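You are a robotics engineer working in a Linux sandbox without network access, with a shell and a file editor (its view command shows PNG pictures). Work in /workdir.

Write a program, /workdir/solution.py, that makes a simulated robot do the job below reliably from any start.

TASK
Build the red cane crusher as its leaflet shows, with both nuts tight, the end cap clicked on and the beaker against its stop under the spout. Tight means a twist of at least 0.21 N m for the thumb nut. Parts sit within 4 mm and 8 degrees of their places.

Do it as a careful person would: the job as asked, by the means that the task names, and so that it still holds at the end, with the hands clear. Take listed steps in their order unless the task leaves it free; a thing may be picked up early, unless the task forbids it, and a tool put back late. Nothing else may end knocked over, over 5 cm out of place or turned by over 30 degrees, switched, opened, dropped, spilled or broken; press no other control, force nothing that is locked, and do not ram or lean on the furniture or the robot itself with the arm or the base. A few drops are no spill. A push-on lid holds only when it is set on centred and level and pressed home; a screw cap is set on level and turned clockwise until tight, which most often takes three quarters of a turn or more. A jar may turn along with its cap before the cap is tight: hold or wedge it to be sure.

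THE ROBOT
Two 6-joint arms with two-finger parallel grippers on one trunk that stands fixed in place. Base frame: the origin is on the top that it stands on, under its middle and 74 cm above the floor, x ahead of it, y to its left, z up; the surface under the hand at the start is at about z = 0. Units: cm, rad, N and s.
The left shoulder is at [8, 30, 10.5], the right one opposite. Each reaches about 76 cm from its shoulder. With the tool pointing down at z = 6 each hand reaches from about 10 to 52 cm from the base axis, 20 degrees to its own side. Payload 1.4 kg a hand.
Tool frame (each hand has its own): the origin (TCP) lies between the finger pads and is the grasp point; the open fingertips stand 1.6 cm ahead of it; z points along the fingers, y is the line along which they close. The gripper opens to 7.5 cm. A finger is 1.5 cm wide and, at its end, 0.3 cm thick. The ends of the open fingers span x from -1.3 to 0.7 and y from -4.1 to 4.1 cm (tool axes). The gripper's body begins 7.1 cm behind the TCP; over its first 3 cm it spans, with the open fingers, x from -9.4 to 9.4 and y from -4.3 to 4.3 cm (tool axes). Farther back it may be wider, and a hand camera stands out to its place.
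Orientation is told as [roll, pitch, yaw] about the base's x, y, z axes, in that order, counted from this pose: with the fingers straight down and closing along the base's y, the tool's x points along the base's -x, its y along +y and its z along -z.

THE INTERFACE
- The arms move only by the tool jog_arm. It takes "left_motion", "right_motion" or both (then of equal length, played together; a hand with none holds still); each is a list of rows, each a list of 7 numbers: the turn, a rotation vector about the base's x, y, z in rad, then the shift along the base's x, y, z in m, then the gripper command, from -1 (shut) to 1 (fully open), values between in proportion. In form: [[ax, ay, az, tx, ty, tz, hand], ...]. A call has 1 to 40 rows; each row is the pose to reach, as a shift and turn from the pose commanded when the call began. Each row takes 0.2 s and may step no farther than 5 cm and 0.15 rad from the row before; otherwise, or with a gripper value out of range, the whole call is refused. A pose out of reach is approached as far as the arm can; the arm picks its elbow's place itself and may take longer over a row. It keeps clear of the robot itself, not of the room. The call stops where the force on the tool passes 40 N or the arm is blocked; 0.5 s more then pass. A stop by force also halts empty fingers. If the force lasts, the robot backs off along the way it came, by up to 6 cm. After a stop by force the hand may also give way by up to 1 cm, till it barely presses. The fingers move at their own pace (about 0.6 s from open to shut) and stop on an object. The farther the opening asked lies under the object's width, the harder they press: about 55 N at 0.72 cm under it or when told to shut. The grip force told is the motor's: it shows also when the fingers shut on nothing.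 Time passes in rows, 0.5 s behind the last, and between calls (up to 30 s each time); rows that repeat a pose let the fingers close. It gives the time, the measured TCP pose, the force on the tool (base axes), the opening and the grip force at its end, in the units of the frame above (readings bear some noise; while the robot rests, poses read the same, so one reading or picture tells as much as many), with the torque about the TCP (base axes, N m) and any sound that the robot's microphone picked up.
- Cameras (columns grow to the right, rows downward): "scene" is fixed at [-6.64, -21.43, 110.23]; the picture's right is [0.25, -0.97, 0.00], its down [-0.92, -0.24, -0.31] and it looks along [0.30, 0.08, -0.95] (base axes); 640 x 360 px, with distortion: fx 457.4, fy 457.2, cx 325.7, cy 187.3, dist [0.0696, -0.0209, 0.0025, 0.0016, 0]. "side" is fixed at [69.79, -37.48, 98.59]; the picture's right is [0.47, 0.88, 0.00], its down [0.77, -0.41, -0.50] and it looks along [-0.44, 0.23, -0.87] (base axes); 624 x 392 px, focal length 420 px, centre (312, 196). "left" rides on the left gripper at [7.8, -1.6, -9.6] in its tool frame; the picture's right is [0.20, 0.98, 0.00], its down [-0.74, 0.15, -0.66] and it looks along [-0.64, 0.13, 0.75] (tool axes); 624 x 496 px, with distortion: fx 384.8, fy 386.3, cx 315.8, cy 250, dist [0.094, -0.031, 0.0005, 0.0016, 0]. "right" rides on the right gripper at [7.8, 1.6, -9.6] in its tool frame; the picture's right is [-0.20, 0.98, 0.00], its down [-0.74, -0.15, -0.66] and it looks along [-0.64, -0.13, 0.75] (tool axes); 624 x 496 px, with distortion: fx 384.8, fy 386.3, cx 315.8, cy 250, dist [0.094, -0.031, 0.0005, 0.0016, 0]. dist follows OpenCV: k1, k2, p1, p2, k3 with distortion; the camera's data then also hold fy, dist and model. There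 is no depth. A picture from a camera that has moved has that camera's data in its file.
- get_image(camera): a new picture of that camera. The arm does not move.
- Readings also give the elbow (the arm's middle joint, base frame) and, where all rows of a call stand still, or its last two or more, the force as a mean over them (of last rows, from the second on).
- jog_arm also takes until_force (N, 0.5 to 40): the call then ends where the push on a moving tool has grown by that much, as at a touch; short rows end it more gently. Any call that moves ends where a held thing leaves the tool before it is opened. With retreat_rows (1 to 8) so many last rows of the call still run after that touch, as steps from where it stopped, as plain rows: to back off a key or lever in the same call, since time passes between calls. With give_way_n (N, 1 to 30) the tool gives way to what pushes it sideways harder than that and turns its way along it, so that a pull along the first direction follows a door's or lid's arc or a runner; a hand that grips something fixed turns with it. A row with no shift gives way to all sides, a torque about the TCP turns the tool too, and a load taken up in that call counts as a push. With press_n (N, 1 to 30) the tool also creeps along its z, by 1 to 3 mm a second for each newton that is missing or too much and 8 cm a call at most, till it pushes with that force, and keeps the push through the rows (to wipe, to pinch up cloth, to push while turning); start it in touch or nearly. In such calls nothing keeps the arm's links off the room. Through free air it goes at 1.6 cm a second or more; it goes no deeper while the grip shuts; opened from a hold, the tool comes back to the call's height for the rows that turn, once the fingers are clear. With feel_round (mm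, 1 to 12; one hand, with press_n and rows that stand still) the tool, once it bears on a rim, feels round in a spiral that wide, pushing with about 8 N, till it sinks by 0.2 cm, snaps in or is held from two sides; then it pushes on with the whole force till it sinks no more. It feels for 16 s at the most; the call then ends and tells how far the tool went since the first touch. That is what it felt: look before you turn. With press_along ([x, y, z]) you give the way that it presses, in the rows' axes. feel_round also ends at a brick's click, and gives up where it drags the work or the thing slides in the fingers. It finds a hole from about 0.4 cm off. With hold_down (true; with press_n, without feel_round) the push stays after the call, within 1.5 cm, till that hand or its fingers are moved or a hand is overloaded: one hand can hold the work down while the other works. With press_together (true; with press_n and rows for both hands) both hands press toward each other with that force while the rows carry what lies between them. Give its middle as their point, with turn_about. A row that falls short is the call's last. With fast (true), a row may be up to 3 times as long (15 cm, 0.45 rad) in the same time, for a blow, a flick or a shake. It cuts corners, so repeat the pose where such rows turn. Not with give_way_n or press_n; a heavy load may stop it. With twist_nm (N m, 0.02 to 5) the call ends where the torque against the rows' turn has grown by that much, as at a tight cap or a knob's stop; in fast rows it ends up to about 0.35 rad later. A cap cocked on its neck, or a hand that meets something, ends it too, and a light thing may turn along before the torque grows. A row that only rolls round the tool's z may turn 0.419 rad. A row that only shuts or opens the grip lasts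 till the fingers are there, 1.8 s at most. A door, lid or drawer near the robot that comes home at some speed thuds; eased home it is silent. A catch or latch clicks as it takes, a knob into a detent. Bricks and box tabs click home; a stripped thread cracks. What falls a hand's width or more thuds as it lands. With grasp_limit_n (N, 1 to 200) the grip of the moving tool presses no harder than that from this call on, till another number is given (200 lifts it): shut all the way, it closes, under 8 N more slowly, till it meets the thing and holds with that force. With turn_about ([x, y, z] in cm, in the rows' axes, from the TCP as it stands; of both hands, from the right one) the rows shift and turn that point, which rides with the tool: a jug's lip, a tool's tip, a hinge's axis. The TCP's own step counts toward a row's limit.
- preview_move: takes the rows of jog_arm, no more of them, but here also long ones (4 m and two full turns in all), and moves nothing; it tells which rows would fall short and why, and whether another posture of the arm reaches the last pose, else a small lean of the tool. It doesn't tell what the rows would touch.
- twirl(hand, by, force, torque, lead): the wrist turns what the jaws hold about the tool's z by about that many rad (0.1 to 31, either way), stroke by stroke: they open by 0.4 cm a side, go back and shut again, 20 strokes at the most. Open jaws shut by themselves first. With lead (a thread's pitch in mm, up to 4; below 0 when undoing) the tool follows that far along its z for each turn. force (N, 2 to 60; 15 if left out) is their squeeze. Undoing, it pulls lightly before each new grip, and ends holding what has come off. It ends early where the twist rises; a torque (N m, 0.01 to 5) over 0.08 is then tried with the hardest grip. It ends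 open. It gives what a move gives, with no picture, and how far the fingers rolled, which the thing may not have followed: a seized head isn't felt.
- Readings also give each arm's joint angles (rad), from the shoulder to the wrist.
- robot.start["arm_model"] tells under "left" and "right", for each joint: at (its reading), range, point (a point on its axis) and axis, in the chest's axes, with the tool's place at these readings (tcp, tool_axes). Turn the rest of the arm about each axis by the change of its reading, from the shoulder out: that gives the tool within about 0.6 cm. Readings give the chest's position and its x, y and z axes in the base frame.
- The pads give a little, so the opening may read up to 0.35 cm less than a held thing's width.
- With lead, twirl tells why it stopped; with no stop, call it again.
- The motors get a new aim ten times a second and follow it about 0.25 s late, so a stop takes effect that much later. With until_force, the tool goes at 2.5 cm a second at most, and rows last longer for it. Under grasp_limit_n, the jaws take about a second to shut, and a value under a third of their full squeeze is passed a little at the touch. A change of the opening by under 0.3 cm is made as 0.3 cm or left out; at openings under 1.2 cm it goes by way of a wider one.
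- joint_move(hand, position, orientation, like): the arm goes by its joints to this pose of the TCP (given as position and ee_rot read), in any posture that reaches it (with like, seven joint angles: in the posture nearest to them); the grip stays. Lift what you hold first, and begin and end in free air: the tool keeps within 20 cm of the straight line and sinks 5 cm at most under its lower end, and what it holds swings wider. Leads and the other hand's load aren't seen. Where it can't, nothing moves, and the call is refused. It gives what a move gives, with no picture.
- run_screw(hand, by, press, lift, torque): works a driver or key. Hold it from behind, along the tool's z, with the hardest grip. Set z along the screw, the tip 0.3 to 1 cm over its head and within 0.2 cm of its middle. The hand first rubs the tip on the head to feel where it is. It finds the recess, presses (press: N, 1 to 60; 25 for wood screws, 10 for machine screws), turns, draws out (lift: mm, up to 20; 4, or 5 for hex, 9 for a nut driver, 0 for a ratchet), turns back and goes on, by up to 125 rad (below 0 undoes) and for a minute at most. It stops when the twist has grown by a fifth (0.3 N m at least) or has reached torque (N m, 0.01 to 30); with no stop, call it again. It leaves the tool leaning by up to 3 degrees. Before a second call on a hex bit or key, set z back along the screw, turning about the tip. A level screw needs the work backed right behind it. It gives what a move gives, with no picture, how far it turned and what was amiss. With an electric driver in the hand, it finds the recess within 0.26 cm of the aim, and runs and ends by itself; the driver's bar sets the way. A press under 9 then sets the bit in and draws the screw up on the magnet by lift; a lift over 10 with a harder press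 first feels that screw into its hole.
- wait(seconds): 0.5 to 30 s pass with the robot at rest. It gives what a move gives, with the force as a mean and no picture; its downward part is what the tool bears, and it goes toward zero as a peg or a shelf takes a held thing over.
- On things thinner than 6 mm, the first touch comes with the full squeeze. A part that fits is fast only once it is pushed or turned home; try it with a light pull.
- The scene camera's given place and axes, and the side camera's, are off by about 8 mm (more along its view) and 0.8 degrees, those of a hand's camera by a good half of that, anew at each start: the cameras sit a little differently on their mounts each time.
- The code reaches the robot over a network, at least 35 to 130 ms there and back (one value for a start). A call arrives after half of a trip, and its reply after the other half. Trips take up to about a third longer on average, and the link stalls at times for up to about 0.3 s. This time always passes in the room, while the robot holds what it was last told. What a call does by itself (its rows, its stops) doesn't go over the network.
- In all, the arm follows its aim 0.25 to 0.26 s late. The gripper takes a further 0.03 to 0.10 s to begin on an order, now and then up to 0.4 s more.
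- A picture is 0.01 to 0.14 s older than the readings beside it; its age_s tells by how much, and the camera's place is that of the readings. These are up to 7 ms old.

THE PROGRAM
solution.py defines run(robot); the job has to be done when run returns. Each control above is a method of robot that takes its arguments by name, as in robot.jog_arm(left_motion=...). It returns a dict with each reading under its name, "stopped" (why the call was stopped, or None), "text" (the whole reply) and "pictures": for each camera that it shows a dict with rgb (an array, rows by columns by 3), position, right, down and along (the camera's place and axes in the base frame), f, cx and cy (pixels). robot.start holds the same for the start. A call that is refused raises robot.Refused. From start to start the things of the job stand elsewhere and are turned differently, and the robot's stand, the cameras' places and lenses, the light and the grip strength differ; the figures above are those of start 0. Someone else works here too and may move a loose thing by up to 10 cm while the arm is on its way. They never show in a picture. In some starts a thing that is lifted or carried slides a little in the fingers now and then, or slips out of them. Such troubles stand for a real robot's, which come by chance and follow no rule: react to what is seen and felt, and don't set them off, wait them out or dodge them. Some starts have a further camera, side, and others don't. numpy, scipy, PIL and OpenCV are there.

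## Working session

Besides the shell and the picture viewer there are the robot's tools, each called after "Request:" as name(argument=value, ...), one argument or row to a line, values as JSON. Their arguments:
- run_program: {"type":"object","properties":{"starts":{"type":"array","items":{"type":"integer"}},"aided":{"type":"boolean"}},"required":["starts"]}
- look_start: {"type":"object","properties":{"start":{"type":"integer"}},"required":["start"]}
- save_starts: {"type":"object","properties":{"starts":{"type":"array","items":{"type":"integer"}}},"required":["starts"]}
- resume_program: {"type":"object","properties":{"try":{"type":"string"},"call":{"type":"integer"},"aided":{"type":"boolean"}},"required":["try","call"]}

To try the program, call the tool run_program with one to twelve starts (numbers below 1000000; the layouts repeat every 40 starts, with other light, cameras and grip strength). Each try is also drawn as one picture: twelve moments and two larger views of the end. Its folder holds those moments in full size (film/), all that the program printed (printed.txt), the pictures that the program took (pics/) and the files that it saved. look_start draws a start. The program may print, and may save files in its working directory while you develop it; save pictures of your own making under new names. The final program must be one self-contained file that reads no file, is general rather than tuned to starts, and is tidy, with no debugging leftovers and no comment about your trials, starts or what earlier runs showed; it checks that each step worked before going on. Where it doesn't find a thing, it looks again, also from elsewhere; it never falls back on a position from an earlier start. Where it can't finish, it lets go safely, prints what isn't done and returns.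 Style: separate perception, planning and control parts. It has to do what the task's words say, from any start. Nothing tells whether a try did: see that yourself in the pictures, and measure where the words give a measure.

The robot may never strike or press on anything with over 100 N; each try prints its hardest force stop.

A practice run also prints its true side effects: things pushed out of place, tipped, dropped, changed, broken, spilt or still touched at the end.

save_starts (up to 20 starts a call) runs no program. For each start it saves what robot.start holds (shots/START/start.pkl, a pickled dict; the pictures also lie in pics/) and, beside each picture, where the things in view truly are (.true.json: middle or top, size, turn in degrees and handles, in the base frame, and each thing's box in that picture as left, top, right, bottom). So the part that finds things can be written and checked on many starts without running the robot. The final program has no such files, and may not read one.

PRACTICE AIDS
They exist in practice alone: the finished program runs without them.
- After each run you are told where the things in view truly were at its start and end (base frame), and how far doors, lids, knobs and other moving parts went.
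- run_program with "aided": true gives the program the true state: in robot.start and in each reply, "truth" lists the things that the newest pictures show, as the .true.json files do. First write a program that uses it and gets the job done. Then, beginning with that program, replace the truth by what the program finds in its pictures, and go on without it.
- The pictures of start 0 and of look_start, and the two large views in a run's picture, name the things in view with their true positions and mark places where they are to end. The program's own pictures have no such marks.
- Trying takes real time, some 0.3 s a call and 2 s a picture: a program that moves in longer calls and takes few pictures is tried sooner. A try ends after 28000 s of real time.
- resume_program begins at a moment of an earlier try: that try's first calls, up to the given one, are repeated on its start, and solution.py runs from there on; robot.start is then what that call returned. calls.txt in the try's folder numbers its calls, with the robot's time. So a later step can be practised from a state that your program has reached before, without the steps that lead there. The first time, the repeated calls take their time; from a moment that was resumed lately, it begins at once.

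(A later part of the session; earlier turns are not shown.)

```bash
cd /workdir; cat src/k_work.py
```

```text
def find_in_hand(part, picture, mount):
    """Fits a held part's pose to its hand's picture; it may have slid and swung between the pads. Tells how well the
    two then agree."""
    shape, before, pads = part.kind.shape, part.frame.at, inverse(mount)
    part.frame.parent, kept, picture.frame.cov = picture.frame, picture.frame.cov, None

    def settled(start, reaches):
        part.frame.at = start
        for some in (reaches, (2.5, 2, 1.6)):
            outlines = [Outline(picture, shape, part.frame)]
            settle(outlines, {part.frame: start}, some, keep=False)
        return agreement(outlines)[0], part.frame.at

    fit, at = settled(before, (2.5,))
    if fit < 0.75:
        fit, at = max((fit + 0.05, at), settled(before, (6, 3, 3)), key=lambda found: found[0])
    if fit < 0.6:
        steps, camera = np.arange(-1.0, 1.01, 0.1), picture.frame.at
        shifts = lattice(steps, [0], steps) @ (camera @ pads)[:3, :3].T
        swings = [turn_about(carry(pads, 0.7 * Z), rot_about(pads[:3, 1], angle)) for angle in np.arange(-45, 46, 3) * DEG]
        found = sorted((seek(shape, camera @ swing @ before, [picture], shifts) for swing in swings), key=lambda f: -f[0])
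        for _, start in found[:4]:
            other_fit, other = settled(inverse(camera) @ start, (3, 3))
            if other_fit > fit + 0.1:
                fit, at = other_fit, other
    part.frame.at, picture.frame.cov = at, kept
    log("hold", round(fit, 2), step_between(mount @ before, mount @ at) * [57, 57, 57, 1, 1, 1])
    return fit


def find_crusher(scene, pictures, held=None):
    """Settles the cameras, the crusher with its parts and a held part on pictures. Tells for each part how well it
    agrees with them, and how much of its edges they show."""
    scene.base.frame.cov = doubt(np.array([0.02, 0.02, 0.3]) * DEG, (0.1, 0.1, 0.01))
    loose = [held] if held else []
    things = [scene.base] + loose + [part for part in scene.parts if part.seat]
    priors = {each.frame: each.frame.at for each in pictures + things}
    for picture in pictures:
        picture.frame.cov = doubt(0.5 * DEG, 0.2)
    for reaches in ((14,), (5, 3, 3), (2.5, 2, 1.6)):
        outlines = {}
        for thing in things[:None if reaches[0] < 10 else 1 + len(loose)]:
            screens = scene.screens([thing]) + [s for part in loose if part is not thing for s in part.screens()]
            outlines[thing] = [Outline(picture, thing.kind.shape, thing.frame, screens) for picture in pictures
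                               if picture.faces(thing.middle(), thing.kind.shape.size)]
        settle(sum(outlines.values(), []), priors, reaches, keep=False)
    log("measure", *[f"{t.kind.name[:3]}{o.picture.hand[0]} %.2f/%d" % agreement([o]) for t in things[:1 + len(loose)] for o in outlines[t]],
        "bias", *[step_between(priors[p.frame], p.frame.at) * [57, 57, 57, 1, 1, 1] for p in pictures])
    snap(sum(outlines.values(), []), things[1 if held else -1])
    return {thing: agreement(outlines[thing]) for thing in things}


class Worker(Scout):
    """Takes parts up and fits them, guided by the hands' cameras."""

    def sighted(self, part, picture, span):
        """Corrects a loose part's pose by a fresh picture. Tells how well it then agrees with it."""
        shape, screens, picture.frame.cov = part.kind.shape, self.scene.screens([part]), None
        steps = np.arange(-span, span + 0.01, 0.06)
        at = seek(shape, part.frame.world(), [picture], lattice(steps, steps, [0]), screens)[1]
        flat = abs(at[2, 2]) > 0.997
        cov = doubt(np.array([1, 1, 5] if flat else [4, 4, 5]) * DEG, (0.4, 0.4, 0.15))
        weight, fit, frame = refine(shape, at, [picture], screens, cov, (3, 3, 3, 2.5, 2, 1.6))
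        log("sighted", part.kind.name, carry(frame.at, shape.middle) - part.middle(), round(weight), fit)
        if fit > 0.5:
            part.frame = frame
        return fit

    def pick(self, part, leg):
        hand, drive = leg.hand, self.drive
        grasp = part.frame.world() @ leg.hold
        opening, back = self.approach(hand, part, leg.grip, grasp)
        self.go(hand, self.arms[hand].joints_for(shifted(grasp, back)), opening)
        for share, span in ((0.3, 1.0), (0.0, 0.3)):
            before = part.frame.world()
            if self.sighted(part, drive.picture(hand), span) < 0.5:
                raise Trouble(f"the {part.kind.name} is not where it was")
            grasp = follows(part.kind, before, part.frame.world(), leg.grip.point) @ grasp
            drive.reach(hand, shifted(grasp, share * back))
        log("at grasp", step_between(drive.tool(hand), grasp)[3:])
        self.close_on(hand, part, leg.grip)
        drive.lift(hand, 2.5, part.kind.mass)

    def check_hold(self, hand):
        """Finds the held part's pose in the fingers; returns the picture that told it."""
        picture = self.drive.picture(hand)
        find_in_hand(self.held[hand], picture, self.arms[hand].mount())
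        return picture

    def put(self, hand, rest):
        """Sets the held part down on the table."""
        drive, arm, kind = self.drive, self.arms[hand], self.held[hand].kind
        self.check_hold(hand)
        turns = np.zeros(1) if kind.fold == 1 else np.arange(72) * np.pi / 36
        tool = best_pose(arm, self.scene.solids(), self.in_tool(hand), drive.opening(hand), rest[0] @ spin(turns),
                         (0.1 * Z, 2.5 * Z)) @ inverse(self.in_tool(hand))
        self.go(hand, arm.joints_for(shifted(tool, 2.5 * Z)))
        drive.reach(hand, shifted(tool, -0.25 * Z), 3.0)
        log("put", step_between(tool, drive.tool(hand))[3:])
        part = self.let_go(hand, 0.5)
        drive.play(hand, [drive.wish[hand]] * 4)
        part.frame.at = rest[1]
        return part


class Fitting:
    """Brings the part that a hand holds into its seat, while the other hand's camera watches."""

    def __init__(self, worker, hand, seat):
        self.worker, self.hand, self.seat = worker, hand, seat
        self.drive, self.scene, self.arm, self.part = worker.drive, worker.scene, worker.arms[hand], worker.held[hand]
        self.out = self.scene.base.frame.at[:3, :3] @ seat.out
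        self.seated, self.watched = None, False

    def mesh_turn(self, at):
        """The least turn with which a gear in a pose meshes with the gear on the long shaft."""
        mate = next((part for part in self.scene.parts if part.kind is GEAR and part.seat
                     and part.seat.shaft is ROLL_SEATS[0]), None)
        if mate is None or self.seat.kind is not GEAR:
            return 0.0
        between = np.arctan2(*(at[:3, 3] - mate.middle())[1::-1])
        return wrap(2 * between - yaw_of(mate.frame.world()) - yaw_of(at) + np.pi / 12, np.pi / 6)

    def posture(self, distance):
        return self.arm.joints_for(shifted(self.seated, distance * self.out))

    def arrive(self):
        """Takes the part to where it waits before the first gate, and the other camera to a view of it."""
        worker, hand, seat = self.worker, self.hand, self.seat
        worker.check_hold(hand)
        turns = np.zeros(1) if seat.kind.fold == 1 else np.arange(48) * np.pi / 24
        poses = self.scene.base.frame.at @ pose(seat.place) @ spin(turns)
        poses = poses @ spin(np.array([self.mesh_turn(at) for at in poses]))
        at = best_pose(self.arm, self.scene.solids(), worker.in_tool(hand), self.drive.opening(hand), poses,
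                       way_in(self.scene, seat))
        self.seated = at @ inverse(worker.in_tool(hand))
        waiting = np.array([self.posture(seat.gates[0] + more) for more in (0.8, 1.1, 1.4, 1.7)])
        merits = worker.space(hand).clearance(waiting, 0.8) + 0.02 * np.arange(4) * (self.arm.room(waiting) > 0.04)
        worker.go(hand, waiting[merits.argmax()])
        self.watch(at)

    def watch(self, at):
        worker, hand, other, seat = self.worker, self.hand, OTHER[self.hand], self.seat
        postures = [self.drive.joints(hand), self.posture(seat.gates[0] / 2), self.posture(seat.drop)]
        middles, radii = (np.concatenate(each) for each in zip(*[worker.balls(hand, q) for q in postures]))
        space = Space(worker.arms[other], hand_balls(other, FULL_OPENING), self.scene.solids(), (middles, radii))
        places = [(x, 0, 0) for x, _ in STUDS] if seat.kind is PLATE else heading(np.arange(4) * np.pi / 2) * 0.7
        points = np.concatenate([carry(at, places) + (gate + more) * self.out
                                 for gate, more in ((seat.gates[0], 0.8), (seat.gates[0], 0.0), (seat.gates[-1], 0.0))])
        eye = carry(self.drive.tool(hand), self.arm.mount()[:3, 3])
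        q = side_view(space, self.drive.lenses[other], self.drive.balls(hand), points, eye, self.scene.screens(),
                      self.drive.joints(other), worker.rng)
        self.watched = q is not None
        if self.watched and travel_between(q, self.drive.joints(other)) > 0.02:
            worker.go(other, q, FULL_OPENING, tidy=False)

    def measure(self, gate):
        """Finds in fresh pictures the tool's pose, as the arm's model has it, in which the part is seated."""
        part, seat, base = self.part, self.seat, self.scene.base
        pictures = [self.worker.check_hold(self.hand)]
        if self.watched:
            pictures.append(self.drive.picture(OTHER[self.hand]))
        modelled = pictures[0].frame.at
        found = find_crusher(self.scene, pictures, part)
        into_model = modelled @ inverse(pictures[0].frame.at)
        goal = base.frame.at @ pose(seat.place)
        if seat.shaft and gate == seat.gates[0]:
            top = seat.place[2] + gate - seat.shaft.place[2]
            goal = shifted(goal, (carry(self.scene.fitted(seat.shaft).frame.world(), top * Z) - goal[:3, 3]) * [1, 1, 0])
        at = inverse(goal) @ part.frame.world()
        log("off", at[:3, 3], "tilt", at[:2, 2] / DEG, "yaw", yaw_of(at) / DEG)
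        move = follows(part.kind, part.frame.world(), goal, (0, 0, 0))
        move = turn_about(goal[:3, 3], rot_about(Z, self.mesh_turn(move @ part.frame.world()))) @ move
        self.seated = into_model @ move @ inverse(into_model) @ self.drive.tool(self.hand)

    def offset(self):
        """How far the part has still to go along its way, and its shift across the way."""
        origin = self.worker.in_tool(self.hand)[:3, 3]
        offset = carry(self.drive.tool(self.hand), origin) - carry(self.seated, origin)
        return offset @ self.out, offset - (offset @ self.out) * self.out

    def slide(self, distance):
        """Moves the part on to a distance from its seat, a short way at a time, till something stops it."""
        while True:
            aim = max(distance, self.offset()[0] - 1.8)
            self.drive.reach(self.hand, shifted(self.seated, aim * self.out), 3.5)
            log("slide", aim, *self.offset(), self.drive.readings[self.hand + "_ft_force"])
            if aim == distance or self.offset()[0] > aim + 1.0:
                return

    def enter(self, gate):
        """Gets the part past one of its seat's gates."""
        drive, hand, seat, trim = self.drive, self.hand, self.seat, np.zeros(3)
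        first = gate == seat.gates[0]
        if not first:
            self.slide(gate + 0.5)
        for attempt in range(12):
            if attempt % 2 == 0 and (first or attempt or seat.kind in (GEAR, PLATE)):
                self.measure(gate)
            top = next((h for h in (1.2, 0.9, 0.6) if self.arm.room(self.posture(gate + h)) > 0.02), 0.4)
            top, low = gate + min(top, 1.2 if first else 0.6), max(gate - 0.7, seat.drop - 0.2)
            up = drive.line(hand, shifted(self.seated, trim + top * self.out), step=0.7)
            down = drive.line(hand, shifted(self.seated, trim + low * self.out), self.arm.tool(up[-1]), 0.5)
            drive.play(hand, [*up, up[-1], *down])
            if gate - 0.35 <= self.offset()[0] < gate - 0.05:
                drive.reach(hand, shifted(self.seated, trim + (low - 0.35) * self.out), 2.5)
            left, aside = self.offset()
            log("peck", gate, left, aside, drive.readings[hand + "_ft_force"], drive.opening(hand))
            if left < gate - 0.35:
                return
            trim -= 0.5 * aside
        raise Trouble(f"the {seat.kind.name} does not go in")

    def insert(self):
        self.arrive()
        for gate in self.seat.gates:
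            self.enter(gate)
        self.slide(self.seat.drop - 0.25)
        if self.seat.kind is CAP:
            self.press()

    def press(self):
        """Pushes the part home, harder and harder, till it clicks."""
        drive, hand = self.drive, self.hand
        for force in range(6, 40, 4):
            drive.push[hand] = -force * self.out
            drive.play(hand, [self.posture(0.0)] * 3)
            log("press", force, *self.offset(), drive.readings[hand + "_ft_force"], drive.aim[hand] - drive.read(hand), drive.readings["text"][-150:])
            if "click" in drive.readings["text"]:
                return

    def release(self):
        part, base = self.worker.let_go(self.hand), self.scene.base
        at = pose(self.seat.place) @ spin(yaw_of(inverse(base.frame.at) @ part.frame.at))
        part.frame, part.seat = Frame(at, doubt(np.array([2, 2, 3]) * DEG, (0.15, 0.15, 0.3)), base.frame), self.seat
        self.worker.withdraw(self.hand)
        self.scene.parts.remove(part), self.scene.parts.append(part)
        found = find_crusher(self.scene, [self.drive.picture(hand) for hand in HANDS])
        log("VERIFY", part.kind.name, *found[part], step_between(at, part.frame.at) * [57, 57, 57, 1, 1, 1])
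        part.frame.at = pose(self.seat.place) @ spin(yaw_of(part.frame.at))
        part.frame.cov = doubt(np.array([0.5, 0.5, 3]) * DEG, 0.05)


class Screwing:
    """Turns a thumb nut down its stud, stroke by stroke, with a leaning hand."""
    OPEN, TWIST = 4.1, 0.42

    def __init__(self, worker, nut):
        self.worker, self.drive, self.scene, self.nut = worker, worker.drive, worker.scene, nut
        self.at = self.scene.base.frame.at @ pose((*nut.seat.place[:2], PLATE_TOP + 0.2))
        solids = self.scene.solids([nut])
        plans = {hand: longest_stroke(Space(worker.arms[hand], hand_balls(hand, self.OPEN), solids), self.at)
                 for hand in HANDS}
        self.hand = min(plans, key=lambda hand: plans[hand][0])
        self.tools = plans[self.hand][1]
        if self.tools is None:
            raise Trouble("no hand can turn the thumb nut")
        self.arm = worker.arms[self.hand]
        log("stroke", self.hand, 7.5 * (len(self.tools) - 1), np.arccos(-self.tools[0][2, 2]) / DEG, plans[self.hand][0])

    def sight(self):
        """Finds the nut's height over the plate, and sets the stroke about the nut as the hand's camera sees it."""
        picture = self.drive.picture(self.hand)
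        modelled, self.nut.frame.cov = picture.frame.at, doubt(np.array([0.5, 0.5, 1]) * DEG, (0.03, 0.03, 0.3))
        find_crusher(self.scene, [picture])
        at = modelled @ inverse(picture.frame.at) @ self.scene.base.frame.at
        shift = carry(at, (*self.nut.seat.place[:2], PLATE_TOP + 0.2)) - self.at[:3, 3]
        self.at, self.tools = shifted(self.at, shift), shifted(self.tools, shift)
        log("nut", shift, self.nut.frame.at[2, 3] - PLATE_TOP)
        return self.nut.frame.at[2, 3] - PLATE_TOP

    def arrive(self):
        worker, grasp = self.worker, self.tools[len(self.tools) // 2]
        worker.make_room(self.hand, self.arm.joints_for(self.tools))
        back = worker.approach(self.hand, self.nut, NUT.grips[0], grasp)[1]
        worker.go(self.hand, self.arm.joints_for(shifted(grasp, back)), self.OPEN)
        self.sight()
        self.drive.reach(self.hand, self.tools[len(self.tools) // 2])
        self.swing_back()

    def postures(self, step):
        """The stroke's postures, a step of turn apart."""
        turns = -np.arange(0, (len(self.tools) - 1) * np.pi / 24, step)
        return self.arm.joints_for(turn_about(self.at[:3, 3], rot_about(Z, turns)) @ self.tools[0])

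    def swing_back(self):
        """Opens the fingers and takes them back to the stroke's start."""
        self.drive.relax(self.hand)
        self.drive.fingers(self.hand, self.OPEN)
        postures = self.postures(7.5 * DEG)
        self.drive.play(self.hand, postures[travel_between(postures, self.drive.joints(self.hand)).argmin()::-1])

    def grip(self):
        self.drive.fingers(self.hand, 2.0)
        if not 2.4 < self.drive.opening(self.hand) < 3.2:
            self.drive.fingers(self.hand, self.OPEN)
            raise Trouble("the fingers did not get the thumb nut")

    def twist(self):
        return self.drive.readings[f"{self.hand}_moment"][2]

    def run_down(self):
        """Turns the nut till it bears on the plate. Returns the twist that the arm reads when the nut runs free."""
        free, height, turned = [0.05], self.sight(), 0.0
        for _ in range(90):
            self.grip()
            stopped = self.drive.play(self.hand, self.postures((6 if height > 0.25 else 3) * DEG), twist_nm=0.25)
            free += [self.twist()] * (not stopped)
            self.swing_back()
            turned += len(self.tools) * np.pi / 24
            if stopped or turned > 2.5 * np.pi:
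                before, height, turned = height, self.sight(), 0.0
                if stopped and height < 0.1:
                    return np.median(free)
                if not stopped and height > max(before - 0.04, 0.3):
                    break
        raise Trouble("the thumb nut does not run down its stud")

    def tighten(self):
        self.arrive()
        wanted = self.run_down() + self.TWIST
        for _ in range(4):
            self.grip()
            for posture in self.postures(2 * DEG):
                if self.drive.play(self.hand, [posture] * 2) or self.twist() > wanted:
                    break
            twist = self.twist()
            log("twist", twist, wanted)
            self.drive.relax(self.hand)
            self.drive.fingers(self.hand, self.OPEN)
            if twist > wanted:
                self.nut.frame.at, self.nut.frame.cov = pose((*self.nut.seat.place[:2], PLATE_TOP)), doubt(0.01, 0.03)
                return
            self.swing_back()
        raise Trouble("the thumb nut does not get tight")
```

```bash
cd /workdir; cat src/h_plan.py src/i_drive.py
```

```text
LEANS = np.arange(-180, 180, 7.5) * DEG
SLOPE = 0.04
LEG_EFFORT = 3.0
MOST_STRAIN = 0.07


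@functools.cache
def holds_for(kind, grip):
    """The tool's poses in a part's frame for a grip, by lean and by turn about its axis, and which of them keep the
    rest of the hand off the part."""
    down = np.c_[np.sin(LEANS), 0 * LEANS, np.cos(LEANS)]
    contact = np.tile([np.interp(grip.depth, (0, 1), (-0.3, 0.15)), 0, grip.depth], (len(LEANS), 1))
    if grip.past:
        ahead = down * np.sign(down[:, 2:]) * (np.abs(down[:, 2:]) > 0.2)
        farthest = (([[0.75, 0, FINGER_TIP], [-0.35, 0, FINGER_TIP]] - contact[0]) @ ahead.T).max(0)
        contact += ahead * (farthest - np.where(down[:, 2] > 0, *grip.past))[:, None]
    leaning = pose(axes=rot_about(Y, -LEANS) @ TOOL_DOWN) @ pose(-contact)
    holds = pose(grip.point) @ spin(np.arange(grip.turns) * 2 * np.pi / grip.turns) @ leaning[:, None]
    balls = np.r_[hand_balls("left", grip.width + 0.1), hand_balls("right", grip.width + 0.1)]
    points = carry(holds if kind.fold == 1 else holds[:, :1], balls[:, :3])
    gaps = np.min([solid.distance(points) for solid in kind.shape.rough], 0) - balls[:, 3]
    return holds, np.broadcast_to((gaps > np.where(balls[:, 2] < -6.6, 0.2, 0.0)).all(-1), holds.shape[:2])


def levelled(kind, at):
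    """A round part's pose, turned about its axis so that its y is level."""
    return at if kind.fold == 1 else at @ spin(np.arctan2(at[2, 1], at[2, 0]))


def posture_efforts(space, tools, shifts):
    """How awkward it is to take tool poses, each at all the shifts; infinite where it cannot be done."""
    q = np.array([space.arm.joints_for(shifted(tools, shift)) for shift in shifts])
    room = space.arm.room(q).min(0)
    gaps = np.where(room > 0.04, 1.5, -9.0)
    for postures in q:
        gaps[gaps > 0] = np.minimum(gaps[gaps > 0], space.clearance(postures[gaps > 0], 1.5, SLOPE))
    stretch = norm((tools[:, :3, 3] - space.arm.foot()[:3, 3])[:, :2]) / 60
    blind = ramp(tools[:, 2, :3] @ space.arm.mount()[:3, 2], -0.45, 0.0)
    efforts = (0.08 / np.maximum(room, 0.01) + 0.7 * np.exp(-gaps / 0.4) + 0.6 * (1 + tools[:, 2, 2]) + 0.5 * stretch ** 2
               + 1.5 * blind)
    return np.where(gaps > 0, efforts, np.inf)


def way_in(scene, seat):
    """The shifts from a seat at which its part is let go, is half way, and waits before the first gate."""
    out = scene.base.frame.at[:3, :3] @ seat.out
    return np.outer((seat.drop, (seat.drop + seat.gates[0]) / 2, seat.gates[0] + 0.8), out)


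@dataclass
class Leg:
    """One move of a part by one hand: into its seat, or onto the table, where `rest` holds the poses in which it
    is let go and in which it then lies."""
    hand: str
    grip: Grip
    hold: np.ndarray
    rest: tuple = None


class Handling:
    """Plans how a part gets to its seat: by which hand and grip, and where it is set down and gripped anew."""

    def __init__(self, arms, scene, part):
        self.scene, self.part, self.kind = scene, part, part.kind
        self.solids = scene.solids([part])
        self.spaces = {(hand, grip): Space(arms[hand], hand_balls(hand, min(grip.width + 0.7, FULL_OPENING)), self.solids)
                       for hand in HANDS for grip in self.kind.grips}

    def strains(self, at):
        """For each hand and grip, the torque (N m) with which the part's weight turns it in each hold."""
        levers = {grip: np.cross(carry(at, self.kind.centre) - carry(at, grip.point), Z) for grip in self.kind.grips}
        return {(hand, grip): 0.098 * self.kind.mass * np.abs((at @ holds_for(self.kind, grip)[0])[..., :3, 1] @ levers[grip])
                for hand, grip in self.spaces}

    def efforts(self, at, shifts):
        """For each hand and grip, the effort of each hold on the part in a pose, and when shifted from there."""
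        found, strains = {}, self.strains(at)
        for (hand, grip), space in self.spaces.items():
            holds, possible = holds_for(self.kind, grip)
            tools = at @ holds
            ends = carry(tools, [[9, 0, -10.7], [-9.4, 0, -7]])[..., 2]
            possible = possible & (ends.min(-1) > 1) & (tools[..., 2, 2] < 0.2) & (np.abs(tools[..., 2, 1]) < 0.5)
            found[hand, grip] = np.where(possible, grip.effort / 2 + 15 * strains[hand, grip], np.inf)
            found[hand, grip][possible] += posture_efforts(space, tools[possible], shifts)
        return found

    def _merged(self, efforts):
        """Efforts in one row; a round part's holds that differ only by their turn count as one."""
        return np.concatenate([each.ravel() if self.kind.fold == 1 else each.min(1) for each in efforts.values()])

    def first_leg(self, seat):
        start = levelled(self.kind, self.part.frame.world())
        taking = self.efforts(start, (0 * Z, 2.5 * Z))
        direct = self.efforts(self.scene.base.frame.at @ pose(seat.place), way_in(self.scene, seat))
        if self.kind is GEAR:
            direct = {key: ndimage.maximum_filter1d(each, 3, mode="wrap") for key, each in direct.items()}
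        direct = self._merged(direct)
        take = self._merged(taking)
        if np.isinf(take).all() or np.isinf(direct).all():
            raise Trouble(f"no hand can take the {self.kind.name} " + ("there" if np.isinf(direct).all() else "up"))
        onward = direct + np.where(self._merged(self.strains(start)) > MOST_STRAIN, np.inf, 0)
        rests, via = [None], np.zeros(len(onward), int)
        if (take + onward).min() > take.min() + direct.min() + LEG_EFFORT + 1.5:
            rests, puts, takes = zip((None, onward + np.inf, onward + np.inf), *self._rests())
            puts, takes, later = np.array(puts), np.array(takes), direct
            for _ in range(3):
                by_rest = puts + (takes + later).min(1, keepdims=True) + LEG_EFFORT
                later = np.minimum(later, by_rest.min(0))
            via = np.where(by_rest.min(0) < onward, by_rest.argmin(0), 0)
            onward = np.minimum(onward, by_rest.min(0))
        best = int(np.argmin(take + onward))
        if np.isinf(take[best] + onward[best]):
            raise Trouble(f"no way to bring the {self.kind.name} to its seat")
        log("plan", self.kind.name, round(take[best], 1), round(onward[best], 1))
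        rest = rests[via[best]]
        for (hand, grip), efforts in taking.items():
            if best < (efforts.size if self.kind.fold == 1 else len(efforts)):
                index = np.unravel_index(best, efforts.shape) if self.kind.fold == 1 else (best, efforts[best].argmin())
                return Leg(hand, grip, inverse(self.part.frame.world()) @ start @ holds_for(self.kind, grip)[0][index], rest)
            best -= efforts.size if self.kind.fold == 1 else len(efforts)

    def _rests(self):
        """Poses in which the part may be let go on the table, with the efforts to do that and to take it up again."""
        tall, axis = standing(self.solids + TRUNK), X if self.kind.fold == 1 else Y
        for spot in free_spots(self.scene, tall, self.kind.shape.size if self.kind.fold == 1 else 2.5):
            for angle, (tilt, then) in itertools.product(np.arange(8) * np.pi / 4, self.kind.puts):
                if tilt or not angle or self.kind.fold == 1:
                    let_go, lying = (self.kind.resting(rot_about(Z, angle) @ rot_about(axis, t * DEG), spot, spot[2] + 0.05)
                                     for t in (tilt, then))
                    if min(solid.distance(carry(let_go, self.kind.corners)).min() for solid in tall) < 1.5:
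                        continue
                    put = self._merged(self.efforts(let_go, [0.1 * Z]))
                    take = put if tilt == then else self._merged(self.efforts(lying, [0.1 * Z]))
                    take = np.where(self._merged(self.strains(lying)) > MOST_STRAIN, np.inf, take)
                    yield (let_go, lying), put + 0.3 + 0.5 * (tilt != then) + 0.3 * (then != 0), take + 0.3


def standing(solids):
    """The solids that stand out above the boards."""
    return [solid for solid in solids if solid.at[2, 3] + solid.half @ np.abs(solid.at[2, :3]) > 1.5]


def free_spots(scene, tall, size, count=5):
    """Level places of a size on the table with room for a hand round them, well apart from each other."""
    y = scene.base.frame.at[1, 3]
    points = Chart((12, 46), (y - 50, y + 52), 2.0).points(0.0).reshape(-1, 3)
    room = np.min([solid.distance(points + z * Z) for solid in tall for z in (1.5, 7)], 0)
    near = np.array([norm(points[:, :2] - (6, 30 * side)) for side in (1, -1)])
    merit = np.minimum(room, 11) - 0.25 * np.abs(near - 36).min(0) - 0.1 * np.maximum(near.max(0) - 50, 0)
    spots = []
    for k in np.argsort(-merit):
        if len(spots) < count and room[k] > 3.5 and all(norm(points[k, :2] - spot[:2]) > 11 for spot in spots):
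            levels = scene.levels(points[k], size + 0.7)
            if len(levels) == 1:
                spots.append(np.r_[points[k, :2], levels])
    return spots


def follows(kind, before, after, point):
    """The motion of a part from one pose to another, a round one's turn about its axis left out."""
    if kind.fold == 1:
        return after @ inverse(before)
    start = carry(before, point)
    return shifted(turn_about(start, rot_onto(before[:3, 2], after[:3, 2])), carry(after, point) - start)


def side_view(space, lens, worker, points, eye, screens, present, rng):
    """A posture from which an arm's camera sees points well, across the line of sight from another eye; or None."""
    middle = points.mean(0)
    q = np.r_[[present], view_postures(space, middle[None], (14, 42), rng, 150)]
    merits = []
    for posture in q:
        picture = imagined(space, lens, posture, worker)
        near = points + 1.2 * unit(picture.eye() - points)
        seen = picture.shows(near, 50, 0.1)
        seen[seen] = unhidden(near[seen], picture.eye(), screens)
        ray = picture.eye() - middle
        across = norm(np.cross(unit(ray), unit(eye - middle))) * ramp(unit(ray)[2], -0.1, 0.3)
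        merits.append(seen.mean() ** 2 * (0.2 + across) / max(norm(ray), 18))
    merits[0] *= 1.4 * (space.clearance(present)[0] > 1.5)
    log("side view", np.max(merits) * 18, int(np.argmax(merits)))
    return q[np.argmax(merits)] if max(merits) > 0.002 else None


def longest_stroke(space, at):
    """The tool's poses, in clockwise order, of the longest turn that an arm can give a nut; and its effort."""
    holds, possible = holds_for(NUT, NUT.grips[0])
    turns, best = spin(-np.arange(48) * np.pi / 24), (np.inf, None)
    for hold in holds[possible[:, 0] & (np.abs(LEANS) < 1.1), 0]:
        tools = at @ turns @ hold
        efforts = np.tile(posture_efforts(space, tools, [0 * Z, 0.4 * Z]), 2)
        for count in range(3, 18):
            sums = np.convolve(efforts, np.ones(count), "valid")[:48] / count + 25 / count
            if sums.min() < best[0]:
                best = sums.min(), tools[(sums.argmin() + np.arange(count)) % 48]
    return best


def best_pose(arm, solids, in_tool, opening, poses, shifts):
    """The one of a held part's poses that the arm takes with the least effort, also when shifted from there."""
    space = Space(arm, hand_balls(arm.hand, min(opening + 0.6, FULL_OPENING)), solids)
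    for short in (0.0, 0.15, 0.3):
        efforts = posture_efforts(space, poses @ inverse(in_tool), [shifts[0] + short * unit(shifts[-1]), *shifts[1:]])
        if np.isfinite(efforts).any():
            return poses[efforts.argmin()]
    raise Trouble(f"the {arm.hand} hand cannot bring the part there as it holds it")
# ======================================================================================================================
# Control: moving the arms
# ======================================================================================================================

class Driver:
    """Moves the arms, keeps their readings and takes their pictures. Postures are true joints unless called read."""
    STIFFNESS = np.array([250.0, 250.0, 250.0, 10.0, 10.0, 10.0])
    LAG = np.array([0.05, 0.1, 0.1, 0.28, 0.25, 0.3]) * DEG

    def __init__(self, robot):
        self.robot, self.readings = robot, dict(robot.start)
        self.lenses = {hand: robot.start["pictures"][hand] for hand in HANDS}
        self.arms, self.drawn = ({hand: Arm(hand) for hand in HANDS} for _ in range(2))
        self.aim = {hand: self.read(hand) for hand in HANDS}
        self.lead = {hand: np.zeros(6) for hand in HANDS}
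        self.push = {hand: np.zeros(3) for hand in HANDS}
        self.asked = dict.fromkeys(HANDS, FULL_OPENING)
        self.load = dict.fromkeys(HANDS, 0.0)
        self.wish = {hand: self.joints(hand) for hand in HANDS}

    def read(self, hand):
        axes = Rotation.from_euler("xyz", self.readings[f"{hand}_ee_rot"]).as_matrix() @ TOOL_DOWN
        return self.drawn[hand].joints_for(pose(self.readings[f"{hand}_position"], axes))

    def joints(self, hand):
        return self.arms[hand].true_joints(self.read(hand), self.load[hand])

    def give(self, hand, q):
        """By how much the load and the push keep the joints from their aims."""
        arm = self.arms[hand]
        pushing = self.push[hand] @ arm.jacobian(q, arm.tool(q)[..., :3, 3])[..., 3:, :] / 100
        return (arm.torques(q, self.load[hand]) - arm.torques(q) - pushing) / self.STIFFNESS

    def relax(self, hand):
        """Aims the arm where it is, so that it neither bears nor presses on anything."""
        q = self.joints(hand)
        self.load[hand], self.push[hand] = 0.0, np.zeros(3)
        self.play(hand, [q] * 2)

    def tool(self, hand):
        return self.arms[hand].tool(self.joints(hand))

    def opening(self, hand):
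        return self.readings[f"{hand}_opening"]

    def balls(self, hand):
        return self.arms[hand].balls(self.joints(hand), hand_balls(hand, self.opening(hand)))

    def picture(self, hand):
        shot = self.robot.get_image(camera=hand)["pictures"][hand]
        frame = Frame(self.tool(hand) @ self.arms[hand].mount(), doubt(0.2 * DEG, 0.08))
        return Picture(shot, hand, self.read(hand), frame, [self.balls(each) for each in HANDS])

    def play(self, hand, postures, openings=None, **options):
        """Aims at one posture after the other, 0.2 s each. Returns why the arm stopped early, or None."""
        postures = np.array(postures)
        aims = self.arms[hand].read_joints(postures, self.load[hand]) - self.give(hand, postures)
        for aim, step in zip(aims, np.diff(postures, axis=0, prepend=[self.wish[hand]])):
            self.lead[hand] = np.clip(self.lead[hand] + step, -self.LAG, self.LAG)
            aim[:] = np.clip(aim + self.lead[hand], JOINT_LOW - 0.012, JOINT_HIGH + 0.012)
        self.wish[hand] = postures[-1]
        openings = np.broadcast_to(self.asked[hand] if openings is None else openings, len(aims))
        steps = step_between(*(self.drawn[hand].tool(q) for q in (np.r_[[self.aim[hand]], aims[:-1]], aims)))
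        counts = np.ceil(np.maximum(norm(steps[:, :3]) / 0.135, norm(steps[:, 3:]) / 4.5) + 1e-9).astype(int)
        aims = np.concatenate([np.linspace(a, b, count + 1)[1:]
                               for a, b, count in zip([self.aim[hand], *aims], aims, counts)])
        openings = np.repeat(np.clip(openings, 0, FULL_OPENING), counts)
        for first in range(0, len(aims), 40):
            part = slice(first, first + 40)
            rows = step_between(self.drawn[hand].tool(self.aim[hand]), self.drawn[hand].tool(aims[part]))
            rows = np.c_[rows[:, :3], rows[:, 3:] / 100, 2 * openings[part] / FULL_OPENING - 1]
            reply = self.robot.jog_arm(**{f"{hand}_motion": rows.tolist()}, **options)
            self.readings = {**self.readings, **reply}
            self.aim[hand], self.asked[hand] = aims[part][-1], openings[part][-1]
            stopped = reply["stopped"] or next((key for key in reply if "as far as" in key or "short" in key), None)
            if stopped:
                self.aim[hand], self.wish[hand] = self.read(hand), self.joints(hand)
                return stopped
        return None

    def fingers(self, hand, opening):
        self.play(hand, [self.wish[hand]] * 3, opening)

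    def follow(self, hand, way, speed=20.0, opening=None):
        """Goes along postures in free air at about `speed` cm a second, slowing down at each of them."""
        if len(way) < 2:
            return
        postures = []
        for a, b in zip(way, way[1:]):
            sweep = np.abs(b - a) @ [35, 30, 28, 20, 15, 10]
            count = int(np.ceil(0.62 * sweep / (0.2 * speed))) + 1
            share = np.linspace(0, 1, count + 1)[1:, None]
            postures += list(a + (b - a) * (0.4 * share + 0.6 * share ** 2 * (3 - 2 * share)))
        stopped = self.play(hand, postures + [way[-1]], opening)
        if stopped:
            raise Trouble(f"the {hand} arm stopped on its way ({stopped})")

    def line(self, hand, goal, start=None, step=0.5):
        """The postures that take the tool straight to a pose."""
        arm = self.arms[hand]
        start = arm.tool(self.wish[hand]) if start is None else start
        whole = step_between(start, goal)
        count = int(max(norm(whole[3:]), 12 * norm(whole[:3])) / step) + 1
        q = arm.joints_for(nudged(start, whole * np.linspace(0, 1, count + 1)[1:, None]))
        if arm.room(q).min() < -0.01:
            raise Trouble(f"the {hand} arm cannot reach along its line")
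        return q

    def reach(self, hand, goal, speed=5.0):
        """Takes the tool straight to a pose nearby."""
        stopped = self.play(hand, self.line(hand, goal, step=0.2 * speed))
        if stopped:
            raise Trouble(f"the {hand} arm stopped on its way ({stopped})")

    def lift(self, hand, height, load):
        self.load[hand] = load
        self.reach(hand, shifted(self.tool(hand), height * Z))
```

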